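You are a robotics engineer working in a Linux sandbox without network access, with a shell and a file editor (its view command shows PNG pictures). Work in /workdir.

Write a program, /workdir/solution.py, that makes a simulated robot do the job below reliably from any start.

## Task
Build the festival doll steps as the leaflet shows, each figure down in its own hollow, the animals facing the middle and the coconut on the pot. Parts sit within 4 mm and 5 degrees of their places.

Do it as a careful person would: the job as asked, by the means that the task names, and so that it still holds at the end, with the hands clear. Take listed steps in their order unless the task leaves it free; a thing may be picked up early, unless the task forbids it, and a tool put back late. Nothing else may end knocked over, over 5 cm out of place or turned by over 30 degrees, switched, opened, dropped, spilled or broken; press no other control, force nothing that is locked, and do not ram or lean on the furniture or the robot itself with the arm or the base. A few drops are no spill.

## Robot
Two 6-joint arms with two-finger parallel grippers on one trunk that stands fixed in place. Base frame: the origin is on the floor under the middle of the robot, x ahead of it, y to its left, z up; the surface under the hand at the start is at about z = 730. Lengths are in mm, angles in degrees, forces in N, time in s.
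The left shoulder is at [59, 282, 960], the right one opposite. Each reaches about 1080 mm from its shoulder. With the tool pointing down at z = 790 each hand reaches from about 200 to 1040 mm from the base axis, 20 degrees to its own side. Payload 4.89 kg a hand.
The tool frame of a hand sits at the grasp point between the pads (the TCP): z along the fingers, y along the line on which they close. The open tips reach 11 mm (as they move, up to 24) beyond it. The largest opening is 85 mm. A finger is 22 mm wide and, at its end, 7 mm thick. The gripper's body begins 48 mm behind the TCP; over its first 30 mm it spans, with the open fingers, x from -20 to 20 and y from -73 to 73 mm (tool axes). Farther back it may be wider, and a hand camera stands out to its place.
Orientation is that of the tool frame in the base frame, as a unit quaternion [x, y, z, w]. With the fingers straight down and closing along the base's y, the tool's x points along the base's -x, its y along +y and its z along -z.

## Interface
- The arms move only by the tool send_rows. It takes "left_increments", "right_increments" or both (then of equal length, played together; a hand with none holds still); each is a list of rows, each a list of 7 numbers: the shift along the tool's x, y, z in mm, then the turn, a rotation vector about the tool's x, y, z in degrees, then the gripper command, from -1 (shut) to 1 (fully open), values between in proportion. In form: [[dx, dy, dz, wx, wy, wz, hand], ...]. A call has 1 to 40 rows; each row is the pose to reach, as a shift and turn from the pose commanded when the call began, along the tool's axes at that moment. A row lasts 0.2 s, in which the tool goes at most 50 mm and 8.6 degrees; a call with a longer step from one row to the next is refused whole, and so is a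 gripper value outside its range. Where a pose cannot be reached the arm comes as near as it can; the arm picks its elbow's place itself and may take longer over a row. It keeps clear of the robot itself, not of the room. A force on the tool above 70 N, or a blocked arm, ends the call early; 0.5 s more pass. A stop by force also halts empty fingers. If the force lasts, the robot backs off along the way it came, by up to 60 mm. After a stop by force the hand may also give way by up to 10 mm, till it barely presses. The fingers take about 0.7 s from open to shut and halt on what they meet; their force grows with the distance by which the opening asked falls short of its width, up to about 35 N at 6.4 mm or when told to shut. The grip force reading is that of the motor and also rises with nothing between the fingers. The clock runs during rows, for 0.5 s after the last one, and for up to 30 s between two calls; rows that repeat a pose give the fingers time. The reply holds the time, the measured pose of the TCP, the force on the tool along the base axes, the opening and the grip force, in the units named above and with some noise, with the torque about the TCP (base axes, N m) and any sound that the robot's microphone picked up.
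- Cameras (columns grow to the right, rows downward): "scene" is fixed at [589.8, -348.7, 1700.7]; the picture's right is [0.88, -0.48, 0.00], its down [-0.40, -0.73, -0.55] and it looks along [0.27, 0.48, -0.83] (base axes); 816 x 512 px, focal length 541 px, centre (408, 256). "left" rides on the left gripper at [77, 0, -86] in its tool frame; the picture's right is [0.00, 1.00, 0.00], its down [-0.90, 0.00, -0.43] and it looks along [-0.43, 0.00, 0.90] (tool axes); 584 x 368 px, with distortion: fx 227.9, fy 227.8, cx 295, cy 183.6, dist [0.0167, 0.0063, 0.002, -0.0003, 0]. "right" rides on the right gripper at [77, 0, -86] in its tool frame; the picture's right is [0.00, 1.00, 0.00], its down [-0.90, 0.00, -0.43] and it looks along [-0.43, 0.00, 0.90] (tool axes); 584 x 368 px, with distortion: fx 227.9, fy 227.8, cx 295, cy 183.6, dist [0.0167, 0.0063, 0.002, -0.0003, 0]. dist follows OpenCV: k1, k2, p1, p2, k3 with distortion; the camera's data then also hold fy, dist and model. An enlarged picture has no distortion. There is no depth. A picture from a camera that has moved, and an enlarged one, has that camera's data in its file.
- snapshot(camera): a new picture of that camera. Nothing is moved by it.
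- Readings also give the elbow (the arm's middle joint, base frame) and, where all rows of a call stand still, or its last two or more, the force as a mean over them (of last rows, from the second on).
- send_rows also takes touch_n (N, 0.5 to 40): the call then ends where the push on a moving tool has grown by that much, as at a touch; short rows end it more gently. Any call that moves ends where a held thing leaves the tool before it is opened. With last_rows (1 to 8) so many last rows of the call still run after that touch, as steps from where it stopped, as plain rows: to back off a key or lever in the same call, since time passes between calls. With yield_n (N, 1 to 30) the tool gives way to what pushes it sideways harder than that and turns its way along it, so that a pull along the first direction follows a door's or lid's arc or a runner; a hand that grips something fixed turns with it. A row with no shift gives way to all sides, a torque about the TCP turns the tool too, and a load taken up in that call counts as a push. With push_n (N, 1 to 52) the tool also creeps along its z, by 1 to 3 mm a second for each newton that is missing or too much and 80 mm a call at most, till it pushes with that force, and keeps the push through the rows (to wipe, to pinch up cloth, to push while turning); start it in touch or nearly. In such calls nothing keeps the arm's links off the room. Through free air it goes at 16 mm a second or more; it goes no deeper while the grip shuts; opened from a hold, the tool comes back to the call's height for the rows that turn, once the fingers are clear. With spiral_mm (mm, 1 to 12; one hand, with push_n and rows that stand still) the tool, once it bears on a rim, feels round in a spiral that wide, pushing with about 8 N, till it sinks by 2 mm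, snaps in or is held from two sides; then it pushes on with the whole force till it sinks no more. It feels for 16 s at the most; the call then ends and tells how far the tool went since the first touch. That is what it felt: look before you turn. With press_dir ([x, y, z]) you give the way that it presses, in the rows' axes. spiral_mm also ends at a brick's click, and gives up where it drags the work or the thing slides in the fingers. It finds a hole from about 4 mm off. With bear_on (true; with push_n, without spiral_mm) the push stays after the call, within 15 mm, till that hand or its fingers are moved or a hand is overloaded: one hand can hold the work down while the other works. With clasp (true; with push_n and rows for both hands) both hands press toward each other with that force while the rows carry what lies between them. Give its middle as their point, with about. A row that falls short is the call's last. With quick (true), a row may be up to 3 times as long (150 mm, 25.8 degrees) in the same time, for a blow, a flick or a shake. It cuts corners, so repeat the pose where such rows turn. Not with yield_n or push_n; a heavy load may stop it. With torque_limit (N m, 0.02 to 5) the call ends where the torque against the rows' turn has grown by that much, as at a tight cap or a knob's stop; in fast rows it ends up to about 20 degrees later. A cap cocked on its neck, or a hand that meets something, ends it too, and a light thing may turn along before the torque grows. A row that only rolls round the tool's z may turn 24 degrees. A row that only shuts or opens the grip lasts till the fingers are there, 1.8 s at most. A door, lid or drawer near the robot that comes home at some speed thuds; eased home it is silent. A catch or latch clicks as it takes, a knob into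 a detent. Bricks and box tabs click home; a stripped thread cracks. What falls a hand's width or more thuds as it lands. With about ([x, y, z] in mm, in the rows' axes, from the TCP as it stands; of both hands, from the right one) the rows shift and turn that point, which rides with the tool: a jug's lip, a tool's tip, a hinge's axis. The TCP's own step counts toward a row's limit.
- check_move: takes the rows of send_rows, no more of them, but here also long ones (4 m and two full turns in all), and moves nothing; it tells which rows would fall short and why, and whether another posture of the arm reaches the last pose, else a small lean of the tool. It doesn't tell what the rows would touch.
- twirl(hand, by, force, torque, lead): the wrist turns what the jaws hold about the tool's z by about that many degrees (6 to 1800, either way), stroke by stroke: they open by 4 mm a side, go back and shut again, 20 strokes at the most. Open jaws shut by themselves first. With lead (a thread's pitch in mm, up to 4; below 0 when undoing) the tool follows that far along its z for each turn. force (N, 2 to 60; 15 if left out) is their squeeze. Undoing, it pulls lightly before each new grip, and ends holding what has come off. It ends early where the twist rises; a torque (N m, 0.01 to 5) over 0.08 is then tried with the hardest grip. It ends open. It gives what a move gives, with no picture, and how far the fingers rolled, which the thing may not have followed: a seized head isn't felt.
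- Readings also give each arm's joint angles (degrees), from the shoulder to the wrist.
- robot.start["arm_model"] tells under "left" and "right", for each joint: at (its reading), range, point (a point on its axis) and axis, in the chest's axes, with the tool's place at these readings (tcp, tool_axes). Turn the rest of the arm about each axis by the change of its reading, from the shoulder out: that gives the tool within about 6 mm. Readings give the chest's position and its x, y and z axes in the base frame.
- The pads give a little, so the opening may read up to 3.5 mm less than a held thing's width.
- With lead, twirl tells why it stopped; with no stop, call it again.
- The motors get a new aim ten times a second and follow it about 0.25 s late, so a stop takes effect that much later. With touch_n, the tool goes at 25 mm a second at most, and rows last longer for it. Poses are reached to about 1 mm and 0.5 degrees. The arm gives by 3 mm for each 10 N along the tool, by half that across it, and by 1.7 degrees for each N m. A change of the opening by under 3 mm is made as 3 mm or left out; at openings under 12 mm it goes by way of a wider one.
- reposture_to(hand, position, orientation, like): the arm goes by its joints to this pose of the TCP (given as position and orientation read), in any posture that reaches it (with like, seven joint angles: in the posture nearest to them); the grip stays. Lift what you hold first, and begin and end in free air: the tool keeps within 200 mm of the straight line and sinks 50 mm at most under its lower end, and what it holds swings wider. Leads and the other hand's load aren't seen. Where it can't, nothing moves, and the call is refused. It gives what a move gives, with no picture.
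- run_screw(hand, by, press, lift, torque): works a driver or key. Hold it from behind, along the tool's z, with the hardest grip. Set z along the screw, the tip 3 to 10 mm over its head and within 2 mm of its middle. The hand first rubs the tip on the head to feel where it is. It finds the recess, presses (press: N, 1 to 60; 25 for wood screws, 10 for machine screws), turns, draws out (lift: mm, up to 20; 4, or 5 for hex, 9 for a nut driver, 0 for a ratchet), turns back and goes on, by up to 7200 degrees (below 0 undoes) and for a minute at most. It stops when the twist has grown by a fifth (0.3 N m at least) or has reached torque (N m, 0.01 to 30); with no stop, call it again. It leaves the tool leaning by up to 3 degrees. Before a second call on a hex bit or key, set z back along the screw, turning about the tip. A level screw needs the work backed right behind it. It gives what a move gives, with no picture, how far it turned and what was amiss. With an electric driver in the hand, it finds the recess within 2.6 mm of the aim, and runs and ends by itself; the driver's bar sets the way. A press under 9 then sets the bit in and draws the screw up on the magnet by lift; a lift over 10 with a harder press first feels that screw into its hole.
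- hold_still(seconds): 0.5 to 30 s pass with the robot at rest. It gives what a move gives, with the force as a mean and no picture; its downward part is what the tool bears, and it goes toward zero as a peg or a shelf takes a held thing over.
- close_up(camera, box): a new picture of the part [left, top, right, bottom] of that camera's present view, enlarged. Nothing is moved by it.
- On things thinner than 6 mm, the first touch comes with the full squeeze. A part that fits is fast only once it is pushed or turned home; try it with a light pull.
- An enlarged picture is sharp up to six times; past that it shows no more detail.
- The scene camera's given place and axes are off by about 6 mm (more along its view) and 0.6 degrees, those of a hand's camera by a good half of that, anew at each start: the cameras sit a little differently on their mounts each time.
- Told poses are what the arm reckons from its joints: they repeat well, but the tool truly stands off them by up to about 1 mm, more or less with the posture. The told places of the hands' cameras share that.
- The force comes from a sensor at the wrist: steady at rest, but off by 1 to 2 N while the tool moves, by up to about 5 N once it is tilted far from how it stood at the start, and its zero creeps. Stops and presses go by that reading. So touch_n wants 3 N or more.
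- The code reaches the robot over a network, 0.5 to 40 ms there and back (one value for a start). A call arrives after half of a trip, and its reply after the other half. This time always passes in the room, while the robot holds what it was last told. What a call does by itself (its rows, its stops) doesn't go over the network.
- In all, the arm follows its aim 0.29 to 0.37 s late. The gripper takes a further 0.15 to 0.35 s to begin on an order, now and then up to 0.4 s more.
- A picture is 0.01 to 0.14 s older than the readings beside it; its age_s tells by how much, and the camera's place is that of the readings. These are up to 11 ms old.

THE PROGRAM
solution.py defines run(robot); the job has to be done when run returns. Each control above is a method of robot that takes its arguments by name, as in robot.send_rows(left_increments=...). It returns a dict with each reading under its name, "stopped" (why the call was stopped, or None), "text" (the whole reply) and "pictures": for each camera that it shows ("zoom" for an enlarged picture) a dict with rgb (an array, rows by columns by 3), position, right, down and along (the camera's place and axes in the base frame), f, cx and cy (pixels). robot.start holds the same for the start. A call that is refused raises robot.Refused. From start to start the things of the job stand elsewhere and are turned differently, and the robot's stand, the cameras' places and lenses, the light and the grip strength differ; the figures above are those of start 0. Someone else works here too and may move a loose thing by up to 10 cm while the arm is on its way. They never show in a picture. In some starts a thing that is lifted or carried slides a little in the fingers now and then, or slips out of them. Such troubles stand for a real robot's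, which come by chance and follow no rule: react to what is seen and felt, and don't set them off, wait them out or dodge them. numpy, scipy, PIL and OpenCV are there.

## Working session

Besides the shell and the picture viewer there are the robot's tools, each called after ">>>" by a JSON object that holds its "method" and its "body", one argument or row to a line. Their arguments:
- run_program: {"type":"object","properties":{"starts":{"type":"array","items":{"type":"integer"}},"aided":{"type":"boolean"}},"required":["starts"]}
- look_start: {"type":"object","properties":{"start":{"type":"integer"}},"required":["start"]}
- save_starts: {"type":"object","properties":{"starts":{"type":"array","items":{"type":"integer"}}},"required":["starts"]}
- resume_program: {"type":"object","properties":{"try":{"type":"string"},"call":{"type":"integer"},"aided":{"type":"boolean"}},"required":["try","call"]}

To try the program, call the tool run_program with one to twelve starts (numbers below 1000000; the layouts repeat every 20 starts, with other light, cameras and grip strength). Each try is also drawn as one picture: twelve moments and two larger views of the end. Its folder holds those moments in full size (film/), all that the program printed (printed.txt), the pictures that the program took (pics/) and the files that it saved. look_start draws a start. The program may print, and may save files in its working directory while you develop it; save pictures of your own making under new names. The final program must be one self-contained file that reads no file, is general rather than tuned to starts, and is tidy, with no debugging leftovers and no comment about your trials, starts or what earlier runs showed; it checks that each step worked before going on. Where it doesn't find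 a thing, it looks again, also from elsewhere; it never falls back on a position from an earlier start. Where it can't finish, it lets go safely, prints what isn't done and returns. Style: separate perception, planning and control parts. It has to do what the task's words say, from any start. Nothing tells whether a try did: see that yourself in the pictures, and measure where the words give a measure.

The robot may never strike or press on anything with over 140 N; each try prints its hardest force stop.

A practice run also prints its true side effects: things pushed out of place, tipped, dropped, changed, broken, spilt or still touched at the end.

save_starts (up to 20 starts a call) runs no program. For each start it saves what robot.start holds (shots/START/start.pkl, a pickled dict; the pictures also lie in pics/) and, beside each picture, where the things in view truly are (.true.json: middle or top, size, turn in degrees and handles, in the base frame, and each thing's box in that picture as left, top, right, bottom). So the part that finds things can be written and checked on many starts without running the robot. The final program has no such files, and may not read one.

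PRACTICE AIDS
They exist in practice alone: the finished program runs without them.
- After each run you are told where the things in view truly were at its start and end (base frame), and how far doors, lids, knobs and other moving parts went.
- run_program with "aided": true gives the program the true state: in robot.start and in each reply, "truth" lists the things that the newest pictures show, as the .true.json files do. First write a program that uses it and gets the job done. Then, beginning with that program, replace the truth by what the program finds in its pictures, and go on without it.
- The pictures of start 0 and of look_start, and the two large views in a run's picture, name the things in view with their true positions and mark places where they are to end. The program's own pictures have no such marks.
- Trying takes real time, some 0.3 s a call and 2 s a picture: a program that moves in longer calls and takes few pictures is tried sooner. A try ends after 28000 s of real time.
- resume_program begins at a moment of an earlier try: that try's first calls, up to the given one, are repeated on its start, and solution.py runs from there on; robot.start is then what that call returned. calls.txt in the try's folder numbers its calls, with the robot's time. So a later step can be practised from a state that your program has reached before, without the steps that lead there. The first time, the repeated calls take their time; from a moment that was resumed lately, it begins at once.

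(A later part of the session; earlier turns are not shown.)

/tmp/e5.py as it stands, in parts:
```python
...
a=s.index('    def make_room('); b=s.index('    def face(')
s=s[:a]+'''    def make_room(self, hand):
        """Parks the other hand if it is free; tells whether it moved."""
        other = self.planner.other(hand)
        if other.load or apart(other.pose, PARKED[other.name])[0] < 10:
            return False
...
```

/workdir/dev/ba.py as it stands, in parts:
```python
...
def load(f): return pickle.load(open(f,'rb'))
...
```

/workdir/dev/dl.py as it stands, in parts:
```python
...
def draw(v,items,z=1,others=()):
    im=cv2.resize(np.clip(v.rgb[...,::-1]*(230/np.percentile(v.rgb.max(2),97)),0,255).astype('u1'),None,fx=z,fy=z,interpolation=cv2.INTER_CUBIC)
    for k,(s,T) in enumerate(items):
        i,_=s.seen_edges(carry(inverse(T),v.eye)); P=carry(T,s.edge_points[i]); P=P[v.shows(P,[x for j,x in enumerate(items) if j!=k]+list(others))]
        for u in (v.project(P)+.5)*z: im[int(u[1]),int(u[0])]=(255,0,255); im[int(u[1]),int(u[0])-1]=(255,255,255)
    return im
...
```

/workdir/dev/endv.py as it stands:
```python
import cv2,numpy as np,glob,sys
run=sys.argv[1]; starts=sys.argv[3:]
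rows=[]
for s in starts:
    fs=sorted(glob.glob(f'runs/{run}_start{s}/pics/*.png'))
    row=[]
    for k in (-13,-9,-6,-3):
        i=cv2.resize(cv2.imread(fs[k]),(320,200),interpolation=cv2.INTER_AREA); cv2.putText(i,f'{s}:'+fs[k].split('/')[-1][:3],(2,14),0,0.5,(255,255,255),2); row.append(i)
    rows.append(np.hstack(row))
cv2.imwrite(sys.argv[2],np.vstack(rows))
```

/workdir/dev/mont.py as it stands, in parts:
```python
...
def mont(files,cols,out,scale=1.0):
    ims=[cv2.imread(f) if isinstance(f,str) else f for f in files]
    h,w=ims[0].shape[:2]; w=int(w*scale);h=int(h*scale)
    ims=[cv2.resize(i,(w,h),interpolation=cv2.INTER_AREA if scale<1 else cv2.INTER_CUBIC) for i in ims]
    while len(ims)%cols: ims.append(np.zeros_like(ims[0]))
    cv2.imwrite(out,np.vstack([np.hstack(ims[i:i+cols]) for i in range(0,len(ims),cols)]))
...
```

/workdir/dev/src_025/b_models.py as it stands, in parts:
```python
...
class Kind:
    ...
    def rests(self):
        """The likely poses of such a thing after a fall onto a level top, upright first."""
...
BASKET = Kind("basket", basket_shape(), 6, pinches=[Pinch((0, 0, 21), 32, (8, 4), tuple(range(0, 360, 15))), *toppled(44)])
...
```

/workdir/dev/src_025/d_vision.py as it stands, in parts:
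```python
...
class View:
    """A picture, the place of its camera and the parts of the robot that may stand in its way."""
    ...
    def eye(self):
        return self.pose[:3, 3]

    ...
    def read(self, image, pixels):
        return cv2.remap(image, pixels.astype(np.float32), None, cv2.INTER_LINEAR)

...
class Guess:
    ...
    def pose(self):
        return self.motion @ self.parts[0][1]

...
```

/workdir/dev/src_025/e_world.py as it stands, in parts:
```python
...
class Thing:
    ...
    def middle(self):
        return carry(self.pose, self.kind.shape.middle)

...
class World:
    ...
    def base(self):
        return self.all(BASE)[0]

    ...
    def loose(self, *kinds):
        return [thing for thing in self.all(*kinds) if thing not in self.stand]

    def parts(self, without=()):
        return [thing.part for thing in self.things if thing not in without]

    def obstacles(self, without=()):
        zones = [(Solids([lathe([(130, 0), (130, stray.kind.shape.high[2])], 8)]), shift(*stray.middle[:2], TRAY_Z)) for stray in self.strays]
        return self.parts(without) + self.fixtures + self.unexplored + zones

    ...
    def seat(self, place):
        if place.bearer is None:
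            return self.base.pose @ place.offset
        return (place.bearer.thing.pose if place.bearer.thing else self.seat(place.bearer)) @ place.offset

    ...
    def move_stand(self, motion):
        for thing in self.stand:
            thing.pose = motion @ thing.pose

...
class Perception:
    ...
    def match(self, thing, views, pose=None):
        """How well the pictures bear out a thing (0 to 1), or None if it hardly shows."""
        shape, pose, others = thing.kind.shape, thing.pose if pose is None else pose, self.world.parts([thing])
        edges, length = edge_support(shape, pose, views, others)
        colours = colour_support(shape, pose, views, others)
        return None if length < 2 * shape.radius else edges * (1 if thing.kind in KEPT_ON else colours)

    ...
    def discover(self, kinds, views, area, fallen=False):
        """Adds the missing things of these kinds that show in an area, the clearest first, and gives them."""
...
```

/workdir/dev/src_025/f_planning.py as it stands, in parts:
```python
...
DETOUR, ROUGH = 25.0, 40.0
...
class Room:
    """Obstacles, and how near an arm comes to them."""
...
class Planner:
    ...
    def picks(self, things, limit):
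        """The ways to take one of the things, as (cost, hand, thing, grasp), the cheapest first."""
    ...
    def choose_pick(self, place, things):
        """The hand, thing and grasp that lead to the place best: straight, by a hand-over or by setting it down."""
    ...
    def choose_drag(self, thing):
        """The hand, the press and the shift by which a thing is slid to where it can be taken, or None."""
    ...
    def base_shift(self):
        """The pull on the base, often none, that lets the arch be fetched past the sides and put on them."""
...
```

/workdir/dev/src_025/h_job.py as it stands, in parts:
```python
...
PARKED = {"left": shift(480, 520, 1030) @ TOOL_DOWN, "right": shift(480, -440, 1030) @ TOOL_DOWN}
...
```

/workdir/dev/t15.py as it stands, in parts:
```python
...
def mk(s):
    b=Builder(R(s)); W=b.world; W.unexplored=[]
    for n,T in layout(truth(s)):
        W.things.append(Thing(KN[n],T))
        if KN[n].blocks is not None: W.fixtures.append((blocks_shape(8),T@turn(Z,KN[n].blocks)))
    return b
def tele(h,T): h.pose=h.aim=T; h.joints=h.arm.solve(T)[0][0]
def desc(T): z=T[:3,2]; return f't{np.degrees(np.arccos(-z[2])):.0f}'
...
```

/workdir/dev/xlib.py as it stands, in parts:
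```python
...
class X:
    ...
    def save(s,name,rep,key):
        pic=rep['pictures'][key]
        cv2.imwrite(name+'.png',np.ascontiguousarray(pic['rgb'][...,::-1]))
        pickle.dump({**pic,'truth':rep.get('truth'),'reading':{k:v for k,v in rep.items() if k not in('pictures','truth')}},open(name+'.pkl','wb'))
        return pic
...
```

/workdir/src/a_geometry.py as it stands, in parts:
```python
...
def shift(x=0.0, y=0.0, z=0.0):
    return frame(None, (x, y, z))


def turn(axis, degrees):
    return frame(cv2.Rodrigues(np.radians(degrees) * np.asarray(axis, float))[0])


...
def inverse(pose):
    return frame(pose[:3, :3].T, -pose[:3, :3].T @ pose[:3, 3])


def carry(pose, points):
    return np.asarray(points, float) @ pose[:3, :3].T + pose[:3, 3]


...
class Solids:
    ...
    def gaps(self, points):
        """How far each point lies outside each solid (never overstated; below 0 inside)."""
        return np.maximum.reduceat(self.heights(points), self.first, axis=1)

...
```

```bash
cd /workdir && P=runs/025_start88/pics; python3 - <<'E'
import cv2,numpy as np,glob
fs=[f for f in sorted(glob.glob('runs/025_start88/pics/*.png')) if 345<=int(f.split('/')[-1][:3])<=440][:24]
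fs=[f'runs/025_start88/pics/{n}_zoom.png' for n in (345,346,355,356,364,366,368,376,378,380,393,395,397,405,407,409)]
ims=[]
for f in fs:
    i=cv2.imread(f); i=cv2.resize(i,(320,202),interpolation=cv2.INTER_AREA); cv2.putText(i,f.split('/')[-1][:3],(2,14),0,0.5,(255,255,255),2); ims.append(i)
cv2.imwrite('view/a.png',np.vstack([np.hstack(ims[i:i+4]) for i in range(0,16,4)]))
E
cat dev/hook.py | head -150; cat dev/t34.py
```

```text
def heading(pose):
    return np.degrees(np.arctan2(pose[1, 0], pose[0, 0]))




# ---------------- DEV HOOK ----------------
import time as _t, pickle as _pk, os as _os, traceback as _tb
_os.makedirs('ov', exist_ok=True)
_S = dict(t=0.0, n=0, calls=0, pend=[], truth=[], b=None, depth=0)
_LOG = open('log.txt', 'w')
def _log(*a):
    _LOG.write(f"{_S['t']:6.1f} c{_S['calls']:<4d}" + ' ' * _S['depth'] + ' '.join(str(x) for x in a) + '\n'); _LOG.flush()
def _p(T): return '(%.1f %.1f %.1f y%.1f l%.1f)' % (*T[:3, 3], heading(T), lean(T))
def _d(a, b): return '[' + ' '.join('%.1f' % v for v in np.r_[b[:3, 3] - a[:3, 3], untwist(b @ inverse(a))[3:]]) + ']'
def _flush():
    for n, v in _S['pend']:
        im = np.clip(v.rgb[..., ::-1] * (230 / np.percentile(v.rgb.max(2), 97)), 0, 255).astype('u1').copy()
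        items = _S['b'].world.parts()
        for k, (s, T) in enumerate(items):
            u = v.project(carry(T, s.corners))
            if (u.max(0) < 0).any() or (u.min(0) > v.size).any(): continue
            i, _ = s.seen_edges(carry(inverse(T), v.eye)); P = carry(T, s.edge_points[i])
            P = P[v.shows(P, items[:k] + items[k + 1:])]
            for u in v.project(P): cv2.circle(im, tuple(int(x) for x in (u * 16)), 18, (255, 0, 255), -1, cv2.LINE_AA, 4)
        cv2.putText(im, f'{n} {v.camera} {v.tag}', (3, 14), 0, 0.5, (0, 255, 255), 1, cv2.LINE_AA)
        cv2.imwrite(f'ov/{n:03d}.jpg', im)
    _S['pend'] = []
class _R:
    def __init__(s, r): s.r, s.start, s.Refused = r, r.start, r.Refused
    def __getattr__(s, name):
        def call(**kw):
            if name != 'close_up' and not _S.get('keep'): _flush()
            _S['calls'] += 1
            try: r = getattr(s.r, name)(**kw)
            except s.Refused as e: _log('REFUSED', name, e); raise
            _S['t'] = r.get('time', _S['t']); _S['truth'] = r.get('truth') or _S['truth']
            if r.get('stopped') and 'as much as was asked' not in r['stopped']: _log('STOPPED', r['stopped'])
            for line in r['text'].split('\n'):
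                if any(w in line.lower() for w in ('sound', 'thud', 'click', 'heard')): _log('TEXT', line[:200])
            if 'left_contact_force' in r: _S['last'] = r
            return r
        return call
def _state():
    b = _S['b']; W = b.world
    return dict(things=[(t.kind.name, t.pose.copy()) for t in W.things], places=[W.things.index(p.thing) if p.thing in W.things else None for p in W.places],
                corr=dict(b.eyes.corrections), gains=dict(b.eyes.gains), blocks=[p for _, p in W.fixtures[1:]], calls=_S['calls'],
                hands={n: (h.pose, h.joints, h.width, h.opening, W.things.index(h.load) if h.load else None, h.grasp and (h.grasp.pose, h.grasp.width, h.grasp.back, h.grasp.cost, h.grasp.play)) for n, h in b.hands.items()})
def _wrap(cls, name, before=None, after=None, nest=False):
    f = getattr(cls, name, None)
    if f is None: return
    def g(*a, **k):
        x = before(*a, **k) if before else None
        _S['depth'] += nest
        try: r = f(*a, **k)
        except Trouble as e:
            if nest and not hasattr(e, 'logged'): e.logged = 1; _log('TROUBLE', name, e)
            raise
        finally: _S['depth'] -= nest
        if after: after(r, x, *a, **k)
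        return r
    setattr(cls, name, g)
def _look(v, x, s, camera, *a, **k):
    _S['n'] += 1; v.tag = _S.get('tag', ''); _S['pend'].append((_S['n'], v)); _log('look', _S['n'], camera, 'f%.0f' % v.focal)
    _pk.dump(dict(rgb=v.rgb.astype('u1'), told=v.told, f=v.focal, c=v.centre, camera=camera, state=_state()), open(f"ov/{_S['n']:03d}.pkl", 'wb'))
def _true(t):
    m = t.middle; c = [x for x in _S['truth'] if t.kind.name in x['name'] and np.linalg.norm(np.array(x['centre']) - m) < 25]
    return 'true' + str((np.array(c[0]['centre']) - m).round(1)) + 'y%s' % c[0].get('yaw') if c else ''
def _fill(s, place):
    if _S.get('tag') == place.name: return
    _S['tag'] = place.name; _log('==== FILL', place.name, 'cpu%.0f' % _t.process_time()); _pk.dump(_state(), open(f"ov/state_{_S['calls']:04d}.pkl", 'wb'))
def _tool(T): z = T[:3, 2]; return '(%.0f %.0f %.0f t%.0f a%.0f)' % (*T[:3, 3], np.degrees(np.arccos(min(1, -z[2]))), np.degrees(np.arctan2(z[1], z[0])))
_wrap(Perception, 'look', after=_look)
_wrap(Perception, 'match', after=lambda r, x, s, kind, *a, **k: _S.update(m0=_S.get('m'), m=r and round(r, 2)))
_wrap(Perception, 'refit', after=lambda r, x, *a, **k: _S.update(m=round(r[0], 2)))
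_wrap(Perception, 'locate_held', lambda s, h, v: h.load.pose, lambda r, x, s, h, v: _log('inhand', r, _S.get('m'), _d(x, h.load.pose)))
_wrap(Hand, 'check_grip', lambda h: _log('check_grip w%.1f/%.1f' % (h.width, h.grasp.width)))
_wrap(Perception, 'calibrate', after=lambda r, x, s, c, v: _log('calib', c, r, untwist(s.corrections[c]).round(2), s.gains[c].round(2), _p(s.world.base.pose)))
def _disc(r, x, s, kinds, v, *a, **k):
    for t in s.world.things[x:]: _log('discover', t.kind.name, _p(t.pose), '%.2f' % (s.match(t, v) or 0), _true(t))
    if s.world.missing(kinds): _log('MISSING', [k.name for k in s.world.missing(kinds)])
_wrap(Perception, 'discover', lambda s, *a, **k: len(s.world.things), _disc)
_wrap(Perception, 'locate', lambda s, t, *a, **k: t.pose, lambda r, x, s, t, *a, **k: _log('locate', t.kind.name, r, _S.get('m'), _d(x, t.pose), _p(t.pose), _true(t)))
_wrap(Perception, 'measure', lambda s, h, p, *a, **k: (h.load.pose, s.world.seat(p)), lambda r, x, s, h, p, *a, **k: _log('measure', [int(v) for v in r], _S.get('m0'), _S.get('m'), 'held', _d(x[0], h.load.pose), 'seat', _d(x[1], s.world.seat(p)), 'off', _d(s.world.nearest_seat(p, h.load.pose), h.load.pose)))
_wrap(Perception, 'locate_placed', lambda s, p, *a, **k: (p.thing, s.world.seat(p)), lambda r, x, s, p, *a, **k: _log('seated', p.name, r, _S.get('m'), 'seat', _d(x[1], s.world.seat(p)), 'off', _d(s.world.nearest_seat(p, x[0].pose), x[0].pose), _true(x[0])))
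_wrap(Hand, 'close_on', after=lambda r, x, h, t, g: _log('close', r, 'w%.1f/%.1f' % (h.width, g.width), _S['last'][h.name + '_contact_force']))
_wrap(Hand, 'travel', after=lambda r, x, h, c: _log('travel', h.name, len(c), _tool(h.pose), 'e%.0f' % h.joints[2], 'err%.1f' % apart(h.arm.tool(c[-1])[0], h.pose)[0]))
_wrap(Hand, 'slide', after=lambda r, x, h, *a, **k: _log('slide', h.name, r, k or '', 'err', _d(a[-1][0], h.pose), 'F', _S['last'][h.name + '_contact_force'], 'w%.1f' % h.width))
_wrap(Builder, 'advance', _fill, nest=True)
_wrap(Builder, 'reach_for', lambda s, h, t, g: _log('reach', h.name, t.kind.name, _tool(t.pose @ g.pose), 'w', g.width, 'g%.1f' % g.cost), nest=True)
for _n in ('put', 'hand_over', 'set_down', 'search', 'draw_base_near', 'survey', 'inspect', 'set_aside', 'withdraw', 'examine', 'drag'):
    _wrap(Builder, _n, (lambda n: lambda *a, **k: _log(n))(_n), nest=True)
_wrap(Builder, 'insert', after=lambda r, x, *a, **k: _log('insert', r))
_init = Builder.__init__
def _binit(s, r): _init(s, r); _S['b'] = s
Builder.__init__ = _binit
_run = run
def run(robot):
    w0 = _t.time()
    try: _run(_R(robot))
    except Exception: _log(_tb.format_exc()); print(_tb.format_exc()[-600:])
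    _flush(); _pk.dump(_state(), open('ov/state_end.pkl', 'wb'))
    print('sim %.0f cpu %.0f wall %.0f calls %d pics %d MB %d' % (_S['t'], _t.process_time(), _t.time() - w0, _S['calls'], _S['n'], __import__('resource').getrusage(0).ru_maxrss // 1000))
def _gone(r, x, s, views, middle, reach):
    L = [(t, s.match(t, views) and colour_support(*t.part, views, s.world.parts([t]))) for t in s.world.all(*PARTS) if np.linalg.norm(t.middle - middle) < reach + t.kind.shape.radius]
    _log('gone', [t.kind.name for t in r], ' '.join('%s%s' % (t.kind.name[:3], m and round(m, 2)) for t, m in L if m is not None and m < 0.55))
_wrap(Perception, 'gone', after=_gone)
# mock-robot test of recovery planning: python3 dev/t34.py seed0 seed1 [kind]
exec(open('dev/t15.py').read().split("if __name__")[0])
TR=[]
def send(s,poses,rest=2,**g):
    T=poses[-1]
    if g.get('touch_n') and s.load: T=shift(0,0,6 if s.mode=='put' else 8)@T
    q,ok=s.arm.solve(poses)
    if not ok.all(): TR.append('UNREACH')
    tele(s,T); s.width=s.opening if s.opening else s.want
    if s.load: s.load.pose=s.pose@inverse(s.grasp.pose)
    return True
Hand.send=send; Hand.check_grip=lambda s:None
Perception.look=lambda *a,**k:None; Perception.locate=Perception.locate_held=Perception.locate_placed=lambda *a:True; Perception.gone=lambda *a:[]; Perception.measure=lambda *a:(True,True)
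def wrapb(n,f):
    g=getattr(Builder,n)
    def w(s,*a): f(s,*a); return g(s,*a)
    setattr(Builder,n,w)
def _r(s,h,t,g): h.want=g.width; TR.append(f'{h.name[0]}:{t.kind.name[:3]}{desc(t.pose@g.pose)}/g{g.cost:.0f}')
wrapb('reach_for',_r); wrapb('put',lambda s,h,p,seat:(setattr(h,'mode','put'),TR.append('PUT'+desc(seat@h.grasp.pose)))); wrapb('set_down',lambda s,h,p:(setattr(h,'mode','sd'),TR.append(f'SD{lean(p):.0f}'))); wrapb('hand_over',lambda *a:TR.append('HO'))
_lg=Hand.let_go
def lg(h,*a):
    t=h.load; _lg(h,*a)
    if t.kind.is_figure and lean(t.pose)>20 and t.middle[2]<800: t.pose=shift(*t.middle)@frame(t.pose[:3,:3])@turn(Z,np.random.uniform(-7,7))@frame(t.pose[:3,:3].T)@shift(*-t.middle)@t.pose
Hand.let_go=lg; Builder.inspect=lambda s:None
_j=join_ways
def join_ways(*a):
    t=time.time(); r=_j(*a); TR.append(f'J{r and len(r)}/{time.time()-t:.0f}s'); return r
def scenario(seed,kname=None):
    rng=np.random.default_rng(seed); b=mk(int(rng.integers(20))); W,P=b.world,b.planner
    for h in b.hands.values(): tele(h,PARKED[h.name])
    W.move_stand(shift(*P.base_shift())); b.base_is_near=True
    k=rng.choice([i for i,p in enumerate(W.places) if kname in (None,p.kind.name) or kname=='fig' and p.kind.is_figure]); pl=W.places[k]
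    for p in W.places[:k]: t=W.loose(p.kind)[rng.integers(len(W.loose(p.kind)))]; t.pose=W.seat(p); p.thing=t
    t=W.loose(pl.kind)[0]; a,c=t.middle,W.seat(pl)[:3,3]; W.things.remove(t); relief=W.relief(); room=Room(W.obstacles())
    for _ in range(3000):
        if _%300==0: r=rng.integers(1,len(t.kind.rests)) if rng.random()<.85 else 0
        if not t.kind.is_figure and t.kind is not TREAD: r=[i for i,x in enumerate(t.kind.rests) if x[2,3]<5 and i][rng.integers(2 if t.kind is not APRON else 1)]
        m=a+(c-a)*rng.random()+rng.normal(size=3)*(35+_/30); T=turn(Z,rng.uniform(0,360))@t.kind.rests[r]@turn(Z,rng.uniform(0,360)*(t.kind.fold==0)); T[:2,3]+=m[:2]-carry(T,t.kind.shape.middle)[:2]
        pts=carry(T,t.kind.shape.face_points); z=relief(pts); zc=float(relief(m[None])[0]); T[2,3]+=zc
        if (abs(z-zc)<1).mean()>.8 and room.gaps(pts+(zc+.7)*Z,3).min()>0 and 650<m[0]<1000: break
    else: return None
    t.pose=T; W.things.append(t); others=[x for x in W.loose(pl.kind) if x is not t]
    for x in others: W.things.remove(x)
    return b,pl,t
if __name__=='__main__':
  for seed in range(int(sys.argv[1]),int(sys.argv[2])):
    sc=scenario(seed,(sys.argv+[None])[3])
    if not sc: continue
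    b,pl,t=sc; TR.clear(); t0=time.time(); d=f'{seed} {pl.name} {t.middle.round().astype(int)} l{lean(t.pose):.0f}'; n=0
    Builder.search=lambda s,t:s.world.add(t)
    for i in range(14):
        if pl.thing or n>2: break
        try: b.advance(pl)
        except Trouble as e: TR.append('!'+str(e).replace('the ','')); n+=1
    print('ok  ' if pl.thing else 'FAIL',d,' '.join(TR),f'{time.time()-t0:.0f}s',flush=True)
```

View /workdir/view/a.png

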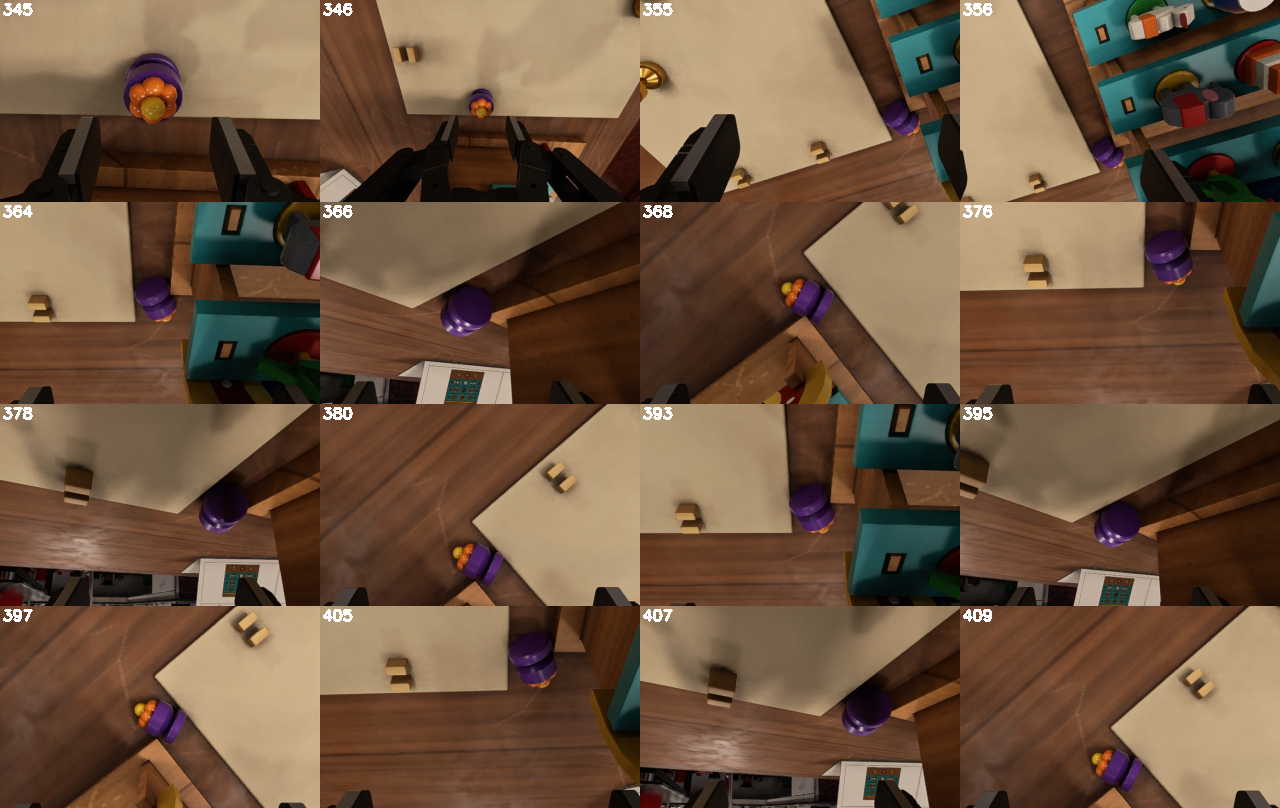

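```bash
cd /workdir && python3 dev/endv.py 025 view/a.png 80 81 82 83 84; python3 dev/endv.py 025 view/b.png 85 86 87 89; python3 - <<'E'
import cv2,numpy as np
a=cv2.imread('view/a.png');b=cv2.imread('view/b.png')
cv2.imwrite('view/a.png',cv2.resize(np.vstack([a,b]),None,fx=0.75,fy=0.75,interpolation=cv2.INTER_AREA))
E
cat dev/t15.py | head -60; cat dev/dl.py; cat dev/stress.py; cat dev/par.sh; nproc; cat runs/025_start88/pics/364_zoom.json
```

```text
exec(open('dev/dl.py').read())
class R: 
    def __init__(s,k): s.start=pickle.load(open(f'shots/{k}/start.pkl','rb'))
def truth(s):
    import json; T={}
    for c in ('scene','left','right'):
        for t in json.load(open(f'shots/{s}/pics/000_{c}.true.json'))['things']: T[(t['name'],tuple(t['centre']))]=t
    return list(T.values())
KN['trayL']=BOARD_TRAY; KN['trayR']=FIGURE_TRAY
def mk(s):
    b=Builder(R(s)); W=b.world; W.unexplored=[]
    for n,T in layout(truth(s)):
        W.things.append(Thing(KN[n],T))
        if KN[n].blocks is not None: W.fixtures.append((blocks_shape(8),T@turn(Z,KN[n].blocks)))
    return b
def tele(h,T): h.pose=h.aim=T; h.joints=h.arm.solve(T)[0][0]
def desc(T): z=T[:3,2]; return f't{np.degrees(np.arccos(-z[2])):.0f}'
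def sim(s,verbose=True):
    b=mk(s); W,P=b.world,b.planner; out=[]
    for h in b.hands.values(): tele(h,PARKED[h.name])
    pull=P.base_shift(); W.move_stand(shift(*pull)); out.append(f'pull{np.linalg.norm(pull):.0f}')
    def go(h,T):
        t=time.time(); r=P.route(h,T,.08)
        if r is None: o=P.other(h); (o.load or tele(o,PARKED[o.name])); r=P.route(h,T,.08) or P.route(h,T,.04)
        tele(h,T)
        if h.load: h.load.pose=T@inverse(h.grasp.pose)
        return ('!NOROUTE' if r is None else str(len(r)))+(f'[{time.time()-t:.0f}s]' if time.time()-t>2 else '')
    for pl in W.places:
        t0=time.time(); txt=pl.name.replace(' ','_')+':'
        for k in range(6):
            h=next((h for h in b.hands.values() if h.load),None)
            if h is None:
                c=P.choose_pick(pl,W.loose(pl.kind))
                if c is None: txt+='!NOPICK'; break
                h,th,g=c; h.width=h.opening=P.opening_for(h,th,g); txt+=f'{h.name[0]}{desc(th.pose@g.pose)}c{P.take_costs(h,th,[g])[0]:.0f}r'+go(h,th.pose@g.pose@shift(0,0,-g.back))
                h.width=g.width; h.load,h.grasp=th,g; tele(h,shift(0,0,LIFT)@th.pose@g.pose); continue
            seat,cost=P.choose_seat(h,pl); rg=cost>25 and P.choose_regrasp(h,h.load,h.grasp,P.onward_costs(pl,h.load)); th=h.load
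            if rg and rg[1] is None:
                txt+='>SPOT'+go(h,shift(0,0,LIFT)@rg[0]@h.grasp.pose); th.pose=rg[0]; h.load=None; tele(h,rg[0]@h.grasp.pose@shift(0,0,-h.grasp.back))
            elif rg:
                txt+='>HO'+go(h,rg[0]@h.grasp.pose); o=P.other(h); o.width=o.opening=22; txt+=go(o,rg[0]@rg[1].pose@shift(0,0,-rg[1].back)); tele(o,rg[0]@rg[1].pose); o.load,o.grasp,o.width=th,rg[1],7; h.load=None; tele(h,h.pose@shift(0,0,-h.grasp.back))
            elif seat is None: txt+='!NOSEAT'; h.load=None; break
            else:
                txt+=f'>c{cost:.0f}r'+go(h,shift(*hover_shift(pl.kind,W.base.pose))@seat@h.grasp.pose); th.pose=seat; pl.thing=th; h.load=None; h.width=h.opening=h.grasp.width+8; tele(h,seat@h.grasp.pose@shift(0,0,-h.grasp.back)); break
        if not pl.thing: pl.thing=W.loose(pl.kind)[0]; pl.thing.pose=W.seat(pl)
        if verbose or '!' in txt or 'SPOT' in txt or 'HO' in txt or 's]' in txt: out.append(txt+(f'({time.time()-t0:.0f}s)' if verbose else ''))
    print(s,' '.join(out),flush=True)
if __name__=='__main__':
    print(len(gripper_points(30)))
    for s in sys.argv[2:]: sim(int(s),sys.argv[1]=='v')
import glob,pickle,time,sys,os
for f in sorted(glob.glob('src/*.py')):
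    if f[4]<=os.environ.get('UPTO','z'): exec(compile(open(f).read(),f,'exec'))
sys.path.insert(0,'dev'); from mont import mont
np.set_printoptions(suppress=True,linewidth=200,precision=2)
STARTS=[0,1,3,5,8,10,15,18]
def data(s): return pickle.load(open(sorted(glob.glob(f'runs/0[01][09]_start{s}/data.pkl'))[-1],'rb'))
def camof(k): return 'scene' if k.startswith('scene') else 'right' if k in('wideR','figs','figs0','figs1','figsB') or k.startswith('cr') else 'left'
def mkview(D,k,C=None):
    p=D[k]; c=camof(k); parts=[]
    for h,q in zip(('left','right'),p['q']):
        A=Arm(h); parts.append((gripper(85,h!=c),A.tool(q)[0]))
        if h!=c: parts.append((A.solids(q),np.eye(4)))
    return View(c,p,(C or {}).get(c,np.eye(4)),parts)
def draw(v,items,z=1,others=()):
    im=cv2.resize(np.clip(v.rgb[...,::-1]*(230/np.percentile(v.rgb.max(2),97)),0,255).astype('u1'),None,fx=z,fy=z,interpolation=cv2.INTER_CUBIC)
    for k,(s,T) in enumerate(items):
        i,_=s.seen_edges(carry(inverse(T),v.eye)); P=carry(T,s.edge_points[i]); P=P[v.shows(P,[x for j,x in enumerate(items) if j!=k]+list(others))]
        for u in (v.project(P)+.5)*z: im[int(u[1]),int(u[0])]=(255,0,255); im[int(u[1]),int(u[0])-1]=(255,255,255)
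    return im
SH={}
def shp(n):
    if n not in SH: SH[n]=tray_shape(270) if n=='trayL' else tray_shape(300) if n=='trayR' else globals()[n+'_shape']()
    return SH[n]
def layout(tr):
    g=lambda n:sorted([x for x in tr if n in x['name']],key=lambda x:x['centre'][0])
    P=lambda t,z,d=90:shift(*t['centre'][:2],z)@turn(Z,t['yaw']+d)
    L=[('base',P(g('base')[0],730))]+[('tread',P(t,738)) for t in g('tread')]+[('side',P(t,738,0)) for t in g('side')]+[('apron',P(g('apron')[0],738)),('arch',P(g('arch')[0],738))]
    t=g('tread'); a=np.array(t[2]['centre'])-t[0]['centre']; F=shift(*t[2]['centre'][:2],730)@turn(Z,t[2]['yaw']+90); L.append(('trayL',F@shift(-11.5,-2,0)))
    A=L[7][1]; L.append(('trayR',A@shift(-140.5,0,-8)))
    for x,row in((-265,'elephant drum lamp pot coconut'),(-180,'parrot - cow lamp elephant'),(-90.5,'basket tower parrot cow -')):
        for y,n in zip((120,60,0,-60,-120),row.split()):
            if n!='-': L.append((n,A@shift(x,y,0)@turn(Z,180 if n=='elephant' else 30 if n=='basket' else 0)))
    return L
KN={k.name:k for k in globals().values() if isinstance(k,Kind)} if False else {k.name:k for k in list(globals().values()) if type(k).__name__=='Kind'}
class FR:
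    class Refused(Exception): pass
    def __init__(s): s.start=pickle.load(open('shots/0/start.pkl','rb'))
def restore(st):
    b=Builder(FR()); W=b.world; W.unexplored=[]
    W.things=[Thing(KN[n],T.copy()) for n,T in st['things']]
    for p,i in zip(W.places,st['places']): p.thing=None if i is None else W.things[i]
    W.fixtures+= [(blocks_shape(8),T) for T in st['blocks']]; b.eyes.corrections=dict(st['corr']); b.eyes.gains.update(st.get('gains',{}))
    for n,(T,q,w,o,l,g) in st['hands'].items():
        h=b.hands[n]; h.pose=h.aim=T; h.joints=q; h.width=w; h.opening=o; h.load=None if l is None else W.things[l]; h.grasp=g and Grasp(*(tuple(g)+(16,))[:5])
    return b
def rv(run,n,corr=None,gains=None):
    d=pickle.load(open(f'{run}/ov/{n:03d}.pkl','rb')); st=d['state']; c=d['camera']; T=d['told']
    parts=[(gripper(round(h[2])+1,k!=c),h[0]) for k,h in st['hands'].items()]+[(Arm(k).solids(h[1]),np.eye(4)) for k,h in st['hands'].items() if k!=c]
    v=View(c,dict(rgb=d['rgb'],right=T[:3,0],down=T[:3,1],along=T[:3,2],position=T[:3,3],f=d['f'],cx=d['c'][0]+.5,cy=d['c'][1]+.5),(corr or st['corr'])[c],(gains or st.get('gains') or {}).get(c,np.ones(3)),parts); v.state=st
    return v
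def looks(run): return [(int(l.split()[3]),l.split()[4]) for l in open(run+'/log.txt') if ' look ' in l]
def endstate(run): return pickle.load(open(run+'/ov/state_end.pkl','rb'))

# ---------------- DEV STRESS ----------------
_send = Hand.send
def _stress_send(h, poses, rest=2, **g):
    b = _S['b']
    if h.load and h.load.kind is not BASE and _S.get('carry') and _S.get('tag') not in _S.setdefault('rolled', set()) and len(poses) > 5:
        _S['rolled'].add(_S['tag'])
        rng = _S.setdefault('rng', np.random.default_rng(int(abs(h.robot.start['pictures']['scene']['rgb'].sum())) % 2**31))
        k = h.load.kind
        if rng.random() < (0.25 if k.is_figure else 0.25 if k is TREAD else 0.12):
            n = 1 + int(rng.random() * len(poses)); _log('PROVOKE', k.name, n, len(poses))
            _send(h, poses[:n], 0); t, h.load = h.load, None
            h.set_opening(h.width + 10); _send(h, [h.aim], 1); h.load = t; h.set_opening(0)
            _log('PROVOKE failed'); return _send(h, poses[n - 1:], rest, **g)
    return _send(h, poses, rest, **g)
Hand.send = _stress_send
_travel = Hand.travel
def _stress_travel(h, c):
    _S['carry'] = 1
    try: return _travel(h, c)
    finally: _S['carry'] = 0
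Hand.travel = _stress_travel
#!/bin/sh
# par.sh script a b c [args]
export OMP_NUM_THREADS=1 OPENBLAS_NUM_THREADS=1; s=$1; a=$2; b=$3; c=$4; shift 4
timeout 560 python3 $s $a $b $* > /tmp/a.txt 2>&1 &
timeout 560 python3 $s $b $c $* > /tmp/b.txt 2>&1; wait; cat /tmp/a.txt /tmp/b.txt | cut -c1-200
2
{"position": [765.4, 84.4, 974.7], "right": [0.008, 1.0, 0.0012], "down": [0.6984, -0.0064, 0.7156], "along": [0.7156, -0.0049, -0.6985], "f": 566.0, "cx": 291.3, "cy": 247.0, "age_s": 0.023}
```

View /workdir/view/a.png

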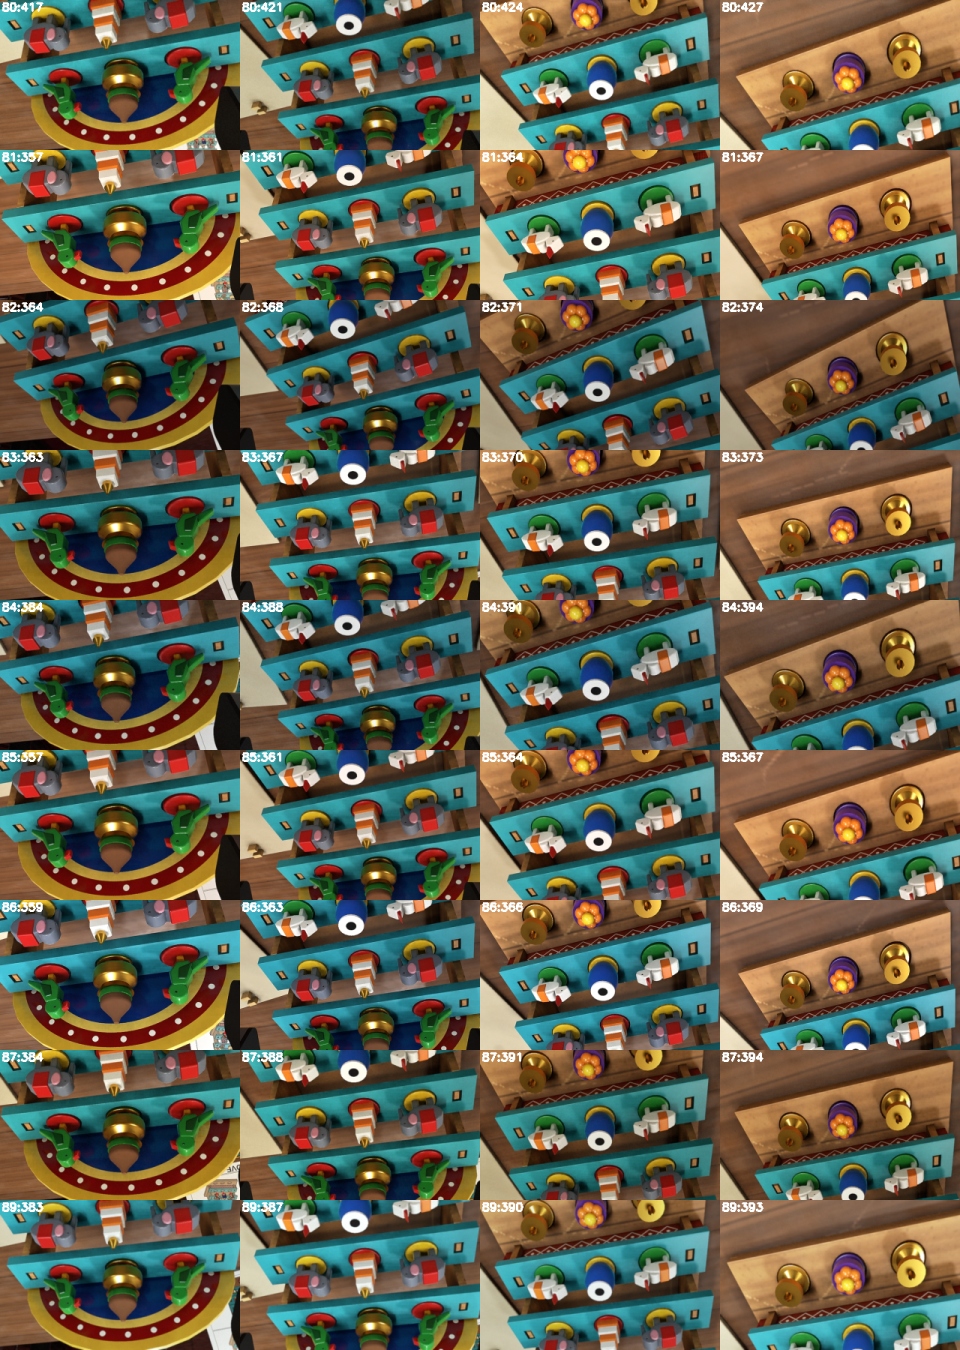

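```bash
cd /workdir && cat src/c_body.py | sed -n 1,60p; cat > dev/t70.py <<'E'
exec(open('dev/t15.py').read().split("if __name__")[0])
import json
def jv(run,n,cam='left',C=np.eye(4)):
    p=json.load(open(f'{run}/pics/{n:03d}_zoom.json')); p={k:np.array(v) for k,v in p.items()}; p['rgb']=cv2.imread(f'{run}/pics/{n:03d}_zoom.png')[...,::-1].copy()
    return View(cam,p,C,np.ones(3),[])
def s88():
    b=mk(8); W=b.world
    W.base.pose=shift(825,218,730)@turn(Z,-3); b.base_is_near=True
    for p in W.places:
        if p.kind is BASKET: break
        t=W.loose(p.kind)[0]; t.pose=W.seat(p); p.thing=t
    for h in b.hands.values(): tele(h,PARKED[h.name])
    return b,p
if __name__=='__main__':
    b,pl=s88(); W=b.world
    vs=[jv('runs/025_start88',n) for n in (364,366,368)]
    t=W.loose(BASKET)[0]; W.things.remove(t)
    r=b.eyes.discover([BASKET],vs,(np.array([950,80,745.]),25*X,25*Y),fallen=True)
    t=r[0]; print(t.middle,t.pose[:3,2],b.eyes.match(t,vs)); np.save('dev/b88.npy',t.pose)
    mont([draw(v,W.parts()) for v in vs],2,'view/a.png')
    t0=time.time()
    for lim in (ROUGH,np.inf):
        o=b.planner.picks([t],lim); print(lim,len(o),[(round(c),h.name,desc(t.pose@g.pose),g.width) for c,h,_,g in o[:10]],time.time()-t0)
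    print(b.planner.choose_pick(pl,[t]),time.time()-t0)
    h,g,pull=b.planner.choose_drag(t); print(h.name,(t.pose@g.pose),pull,time.time()-t0)
E
python3 dev/t70.py
```

```text
# =============================================================================
# Model of the robot
# =============================================================================

FULL_OPENING = 85.2
CAMERA_ON_TOOL = frame(np.array([[0, 1, 0], [-0.9024, 0, -0.431], [-0.431, 0, 0.9024]]).T, (77, 0, -87))
TOOL_DOWN = turn(Y, 180)


def fingertip(width):
    """How far the finger tips reach beyond the TCP at this opening."""
    return np.sqrt(57.5 ** 2 - (37 - (85.4 - width) / 2) ** 2) - 33.3


@functools.cache
def gripper(width, with_camera=True):
    """The hand at this opening, in the tool frame."""
    y, tip = width / 2, fingertip(width)
    knuckle = np.interp(width, (0, 34, 85), (61, 66, 74))
    pad = box(-11, 11, y, y + 7, tip - 37.5, tip)
    backing = np.vstack([box(-11, 11, y + 6, y + 8, tip - 40, tip - 4), box(-11, 11, y + 6, y + 13, tip - 40, tip - 12)])
    follower = np.vstack([box(-14, 14, y + 2, y + 14, tip - 52, tip - 38), box(-14, 14, y + 20, y + 32, tip - 56, tip - 44)])
    links = np.vstack([box(-20, 20, y + 2, y + 32, tip - 56, tip - 50), box(-20, 20, 8, knuckle, -85, -60)])
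    finger = [pad, backing, follower, links]
    palm = np.vstack([box(-20, 20, -22, 22, -47, -45), lathe([(40, -88), (42, -175)], 12)])
    camera = [box(60, 99, -14, 14, -118, -76), box(0, 62, -14, 14, -125, -100), box(-56, -30, -22, 22, -125, -75)]
    return Solids(finger + [part * (1, -1, 1) for part in finger] + [palm] + (camera if with_camera else []))


@functools.cache
def gripper_points(width):
    solids = gripper(width)
    fine, coarse = solids.surface(8)[0], solids.surface(16)[0]
    rims = np.vstack([along(a, b, 6 if index < 8 else 18) for index, a, b, _, _ in solids.edges()])
    rims = rims[solids.gap(rims) > -0.1]
    return np.vstack([fine[fine[:, 2] > -30], coarse[coarse[:, 2] <= -30], rims, np.unique(solids.corners, axis=0)])


class Arm:
    """Kinematics of one arm, in the elbow-up posture. Its six joint angles come in rows."""

    UPPER, FORE, SIDEWAYS, WRIST, HAND = 425.0, 392.2, 134.0, 100.0, 242.0
    LOWEST = np.array([-100, -60, 9, -55, 18, -171])
    HIGHEST = np.array([100, 100, 145, 255, 162, 171])

    def __init__(self, name):
        self.name = name
        self.side = 1 if name == "left" else -1
        self.shoulder = np.array([60.0, 420.0 * self.side, 960.0])

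    def _chain(self, joints):
        swing, lift, elbow, pitch, bend, roll = np.radians(np.atleast_2d(joints)).T[..., None]
        out = X * np.cos(swing) - self.side * Y * np.sin(swing)
        inward = -self.side * np.cross(Z, out)

        def ray(angle):
            return out * np.sin(angle) + Z * np.cos(angle)

[953.21  82.22 747.25] [ 0.93  0.37 -0.04] 0.3720614472442295
40.0 0 [] 5.864394426345825
inf 0 [] 9.613719940185547
None 13.19384503364563
right [[ -0.35  -0.87   0.35 939.47]
 [ -0.61   0.5    0.61  66.41]
 [ -0.71   0.    -0.71 788.12]
 [  0.     0.     0.     1.  ]] [ -2.88 -54.92   0.  ] 15.527838706970215
```

View /workdir/view/a.png

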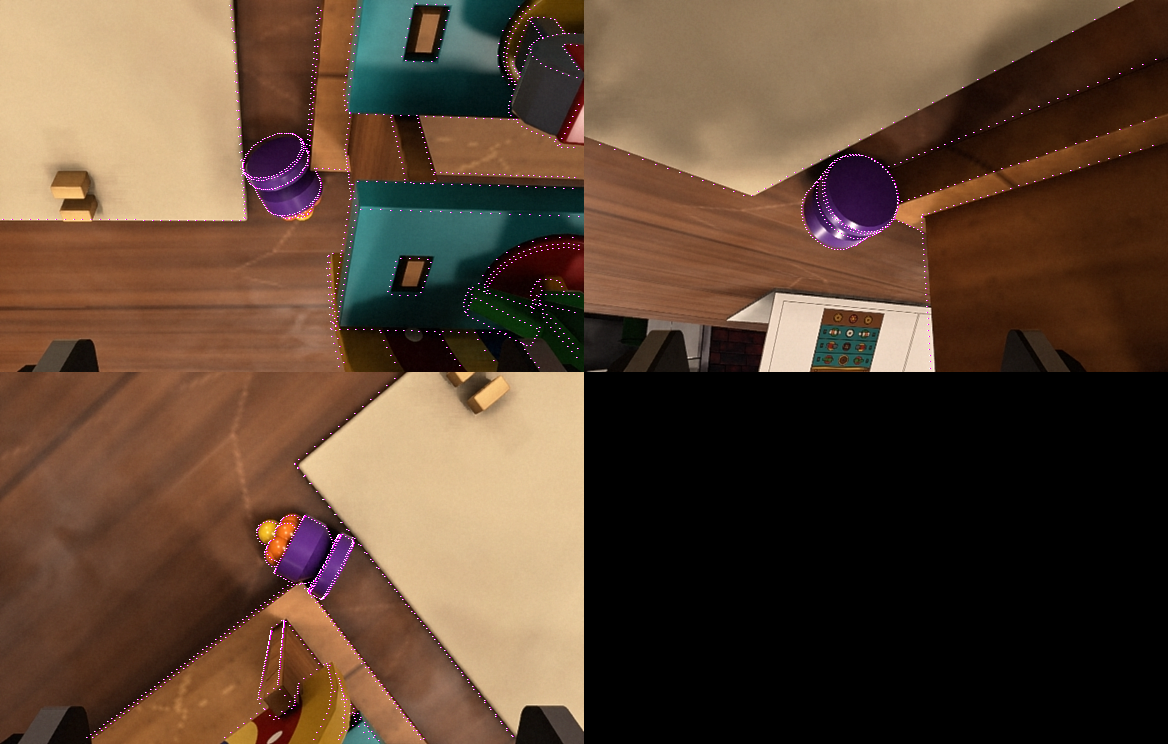

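```bash
cd /workdir && cat > dev/t71.py <<'E'
# fallen figures that have rolled against something: is there a pick?
exec(open('dev/t34.py').read().split("if __name__=='__main__':\n  for seed")[0])
def cornered(seed):
    rng=np.random.default_rng(seed+1000); b=mk(int(rng.integers(20))); W,P=b.world,b.planner
    for h in b.hands.values(): tele(h,PARKED[h.name])
    W.move_stand(shift(*P.base_shift())); b.base_is_near=True
    k=rng.choice([i for i,p in enumerate(W.places) if p.kind.is_figure]); pl=W.places[k]
    for p in W.places[:k]: t=W.loose(p.kind)[rng.integers(len(W.loose(p.kind)))]; t.pose=W.seat(p); p.thing=t
    t=W.loose(pl.kind)[0]; W.things.remove(t); room=Room(W.obstacles())
    for _ in range(3000):
        T=turn(Z,rng.uniform(0,360))@t.kind.rests[rng.integers(1,len(t.kind.rests))]@turn(Z,rng.uniform(0,360)*(t.kind.fold==0))
        m=carry(W.base.pose,(rng.uniform(-130,150),rng.uniform(-175,-130),0)); T[:2,3]+=m[:2]-carry(T,t.kind.shape.middle)[:2]; T[2,3]+=730
        pts=carry(T,t.kind.shape.face_points)+.7*Z
        if room.gaps(pts,3).min()>0:
            d=turn(Z,rng.uniform(0,360))[:3,0]
            for s in range(40):
                if room.gaps(pts+(s+1)*d,3).min()<0: break
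            t.pose=shift(*s*d)@T; break
    else: return None
    W.things.append(t)
    for x in [x for x in W.loose(pl.kind) if x is not t]: W.things.remove(x)
    return b,pl,t
if __name__=='__main__':
  for seed in range(int(sys.argv[1]),int(sys.argv[2])):
    sc=cornered(seed)
    if not sc: continue
    b,pl,t=sc; t0=time.time(); n=[len(b.planner.picks([t],ROUGH))]
    if not n[0]: n.append(len(b.planner.picks([t],np.inf)))
    print(seed,pl.name,t.middle.round().astype(int),carry(inverse(b.world.base.pose),t.middle).round()[:2],n,f'{time.time()-t0:.0f}s',flush=True)
E
dev/par.sh dev/t71.py 0 40 80
```

```text
0 right elephant [989  58 752] [ 140. -175.] [4] 1s
1 drum [984 115 746] [ 147. -102.] [0, 0] 7s
2 tower [765  81 741] [ -35. -158.] [12] 1s
3 right parrot [673  97 740] [-125. -127.] [4] 1s
4 pot [992  73 751] [ 152. -147.] [2] 1s
5 left parrot [717  89 740] [-100. -134.] [0, 24] 4s
6 tower [761  90 741] [ -55. -137.] [4] 0s
7 pot [992  70 750] [ 138. -141.] [0, 0] 3s
8 right parrot [690  87 742] [-112. -148.] [16] 0s
9 pot [1026   76  751] [ 186. -144.] [0, 0] 2s
10 left parrot [686  98 742] [-123. -136.] [0, 98] 3s
11 coconut [796  89 743] [  -3. -139.] [0, 10] 6s
12 coconut [946  86 748] [ 106. -134.] [0, 0] 3s
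13 basket [871  84 746] [  -9. -146.] [4] 7s
14 left elephant [777  67 752] [ -50. -160.] [71] 0s
15 tower [806  82 741] [ -21. -144.] [0, 2] 3s
16 right parrot [973 104 742] [ 172. -124.] [0, 1] 3s
17 left lamp [971  93 744] [ 135. -145.] [0, 0] 6s
18 drum [1027   64  753] [ 187. -156.] [0, 0] 3s
19 right parrot [740  80 740] [ -79. -142.] [20] 0s
20 drum [922  71 746] [  82. -149.] [0, 4] 4s
21 tower [960  87 741] [ 130. -147.] [0, 0] 4s
22 pot [913  79 751] [  73. -141.] [0, 0] 4s
23 tower [884  86 741] [  85. -145.] [0, 0] 4s
24 tower [756  93 741] [ -71. -134.] [0, 5] 4s
25 basket [1012  118  746] [ 172. -102.] [0, 0] 5s
26 right parrot [752 104 740] [ -49. -136.] [0, 34] 4s
27 pot [774  88 750] [ -26. -151.] [2] 0s
28 basket [822  90 746] [  -6. -136.] [33] 0s
29 basket [709  52 746] [-118. -176.] [117] 0s
30 coconut [793  62 748] [  -8. -169.] [8] 0s
31 right cow [984  65 741] [ 144. -155.] [0, 0] 5s
32 left lamp [713  89 744] [-104. -135.] [56] 0s
33 basket [782  85 746] [ -46. -142.] [78] 0s
34 right lamp [707  74 744] [ -93. -168.] [35] 0s
35 tower [858 103 741] [  27. -133.] [0, 0] 3s
36 coconut [684  62 748] [-117. -174.] [20] 0s
37 tower [761  77 741] [ -41. -155.] [12] 0s
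38 tower [700  94 741] [-117. -131.] [35] 0s
39 left lamp [871  73 744] [  57. -145.] [0, 4] 3s
40 basket [800  62 746] [ -19. -160.] [24] 6s
41 left lamp [942  70 744] [ 102. -150.] [6] 2s
42 tower [848  65 741] [  34. -151.] [0, 0] 6s
43 right parrot [742  68 742] [ -65. -162.] [4] 1s
44 pot [723  83 748] [ -76. -142.] [0, 114] 6s
45 left lamp [978 102 744] [ 138. -118.] [0, 0] 3s
46 left parrot [754  82 742] [ -58. -148.] [6] 0s
47 drum [766  67 753] [-116. -145.] [106] 3s
48 right cow [968  81 751] [ 128. -139.] [0, 3] 6s
49 coconut [838  53 748] [  -3. -157.] [3] 2s
50 right elephant [733  46 751] [ -86. -176.] [22] 1s
51 basket [1031   86  746] [ 177. -127.] [0, 0] 6s
52 coconut [787 105 748] [ -14. -133.] [6] 0s
53 basket [936 132 746] [ 139. -100.] [0, 0] 5s
54 pot [784  85 750] [ -15. -142.] [38] 0s
55 basket [741  89 746] [ -79. -143.] [38] 0s
56 left lamp [660 108 744] [-149. -128.] [97] 0s
57 left elephant [702  72 743] [-112. -154.] [44] 0s
58 pot [993 132 751] [ 159. -106.] [0, 0] 4s
59 left elephant [911  93 751] [ 110. -138.] [0, 7] 4s
60 right lamp [1041   59  744] [ 187. -154.] [0, 0] 4s
61 left cow [739  95 751] [ -96. -135.] [8] 0s
62 left cow [896  72 751] [  56. -148.] [0, 32] 4s
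63 right lamp [789  85 744] [ -28. -135.] [14] 0s
64 coconut [733  89 742] [ -81. -136.] [0, 8] 4s
65 right lamp [847  66 744] [   7. -143.] [13] 0s
66 left elephant [826  92 752] [ -10. -141.] [22] 0s
67 left lamp [724  62 744] [ -89. -165.] [46] 0s
68 basket [1013   20  746] [ 157. -191.] [2] 0s
69 right lamp [952  63 744] [ 139. -148.] [4] 0s
70 right parrot [961 102 740] [  83. -144.] [0, 0] 4s
71 coconut [927  77 748] [  87. -143.] [0, 0] 4s
72 right elephant [924  55 752] [ 110. -156.] [7] 0s
73 tower [931  82 741] [ 114. -130.] [0, 0] 3s
74 right lamp [753  76 744] [ -61. -152.] [46] 0s
75 basket [982  66 746] [ 142. -154.] [0, 0] 5s
76 tower [695  82 741] [-125. -152.] [41] 0s
77 right lamp [984 114 744] [ 144. -106.] [0, 0] 3s
78 left lamp [996  62 744] [ 156. -158.] [2] 0s
79 right lamp [875  90 744] [  -4. -140.] [0, 12] 4s
```

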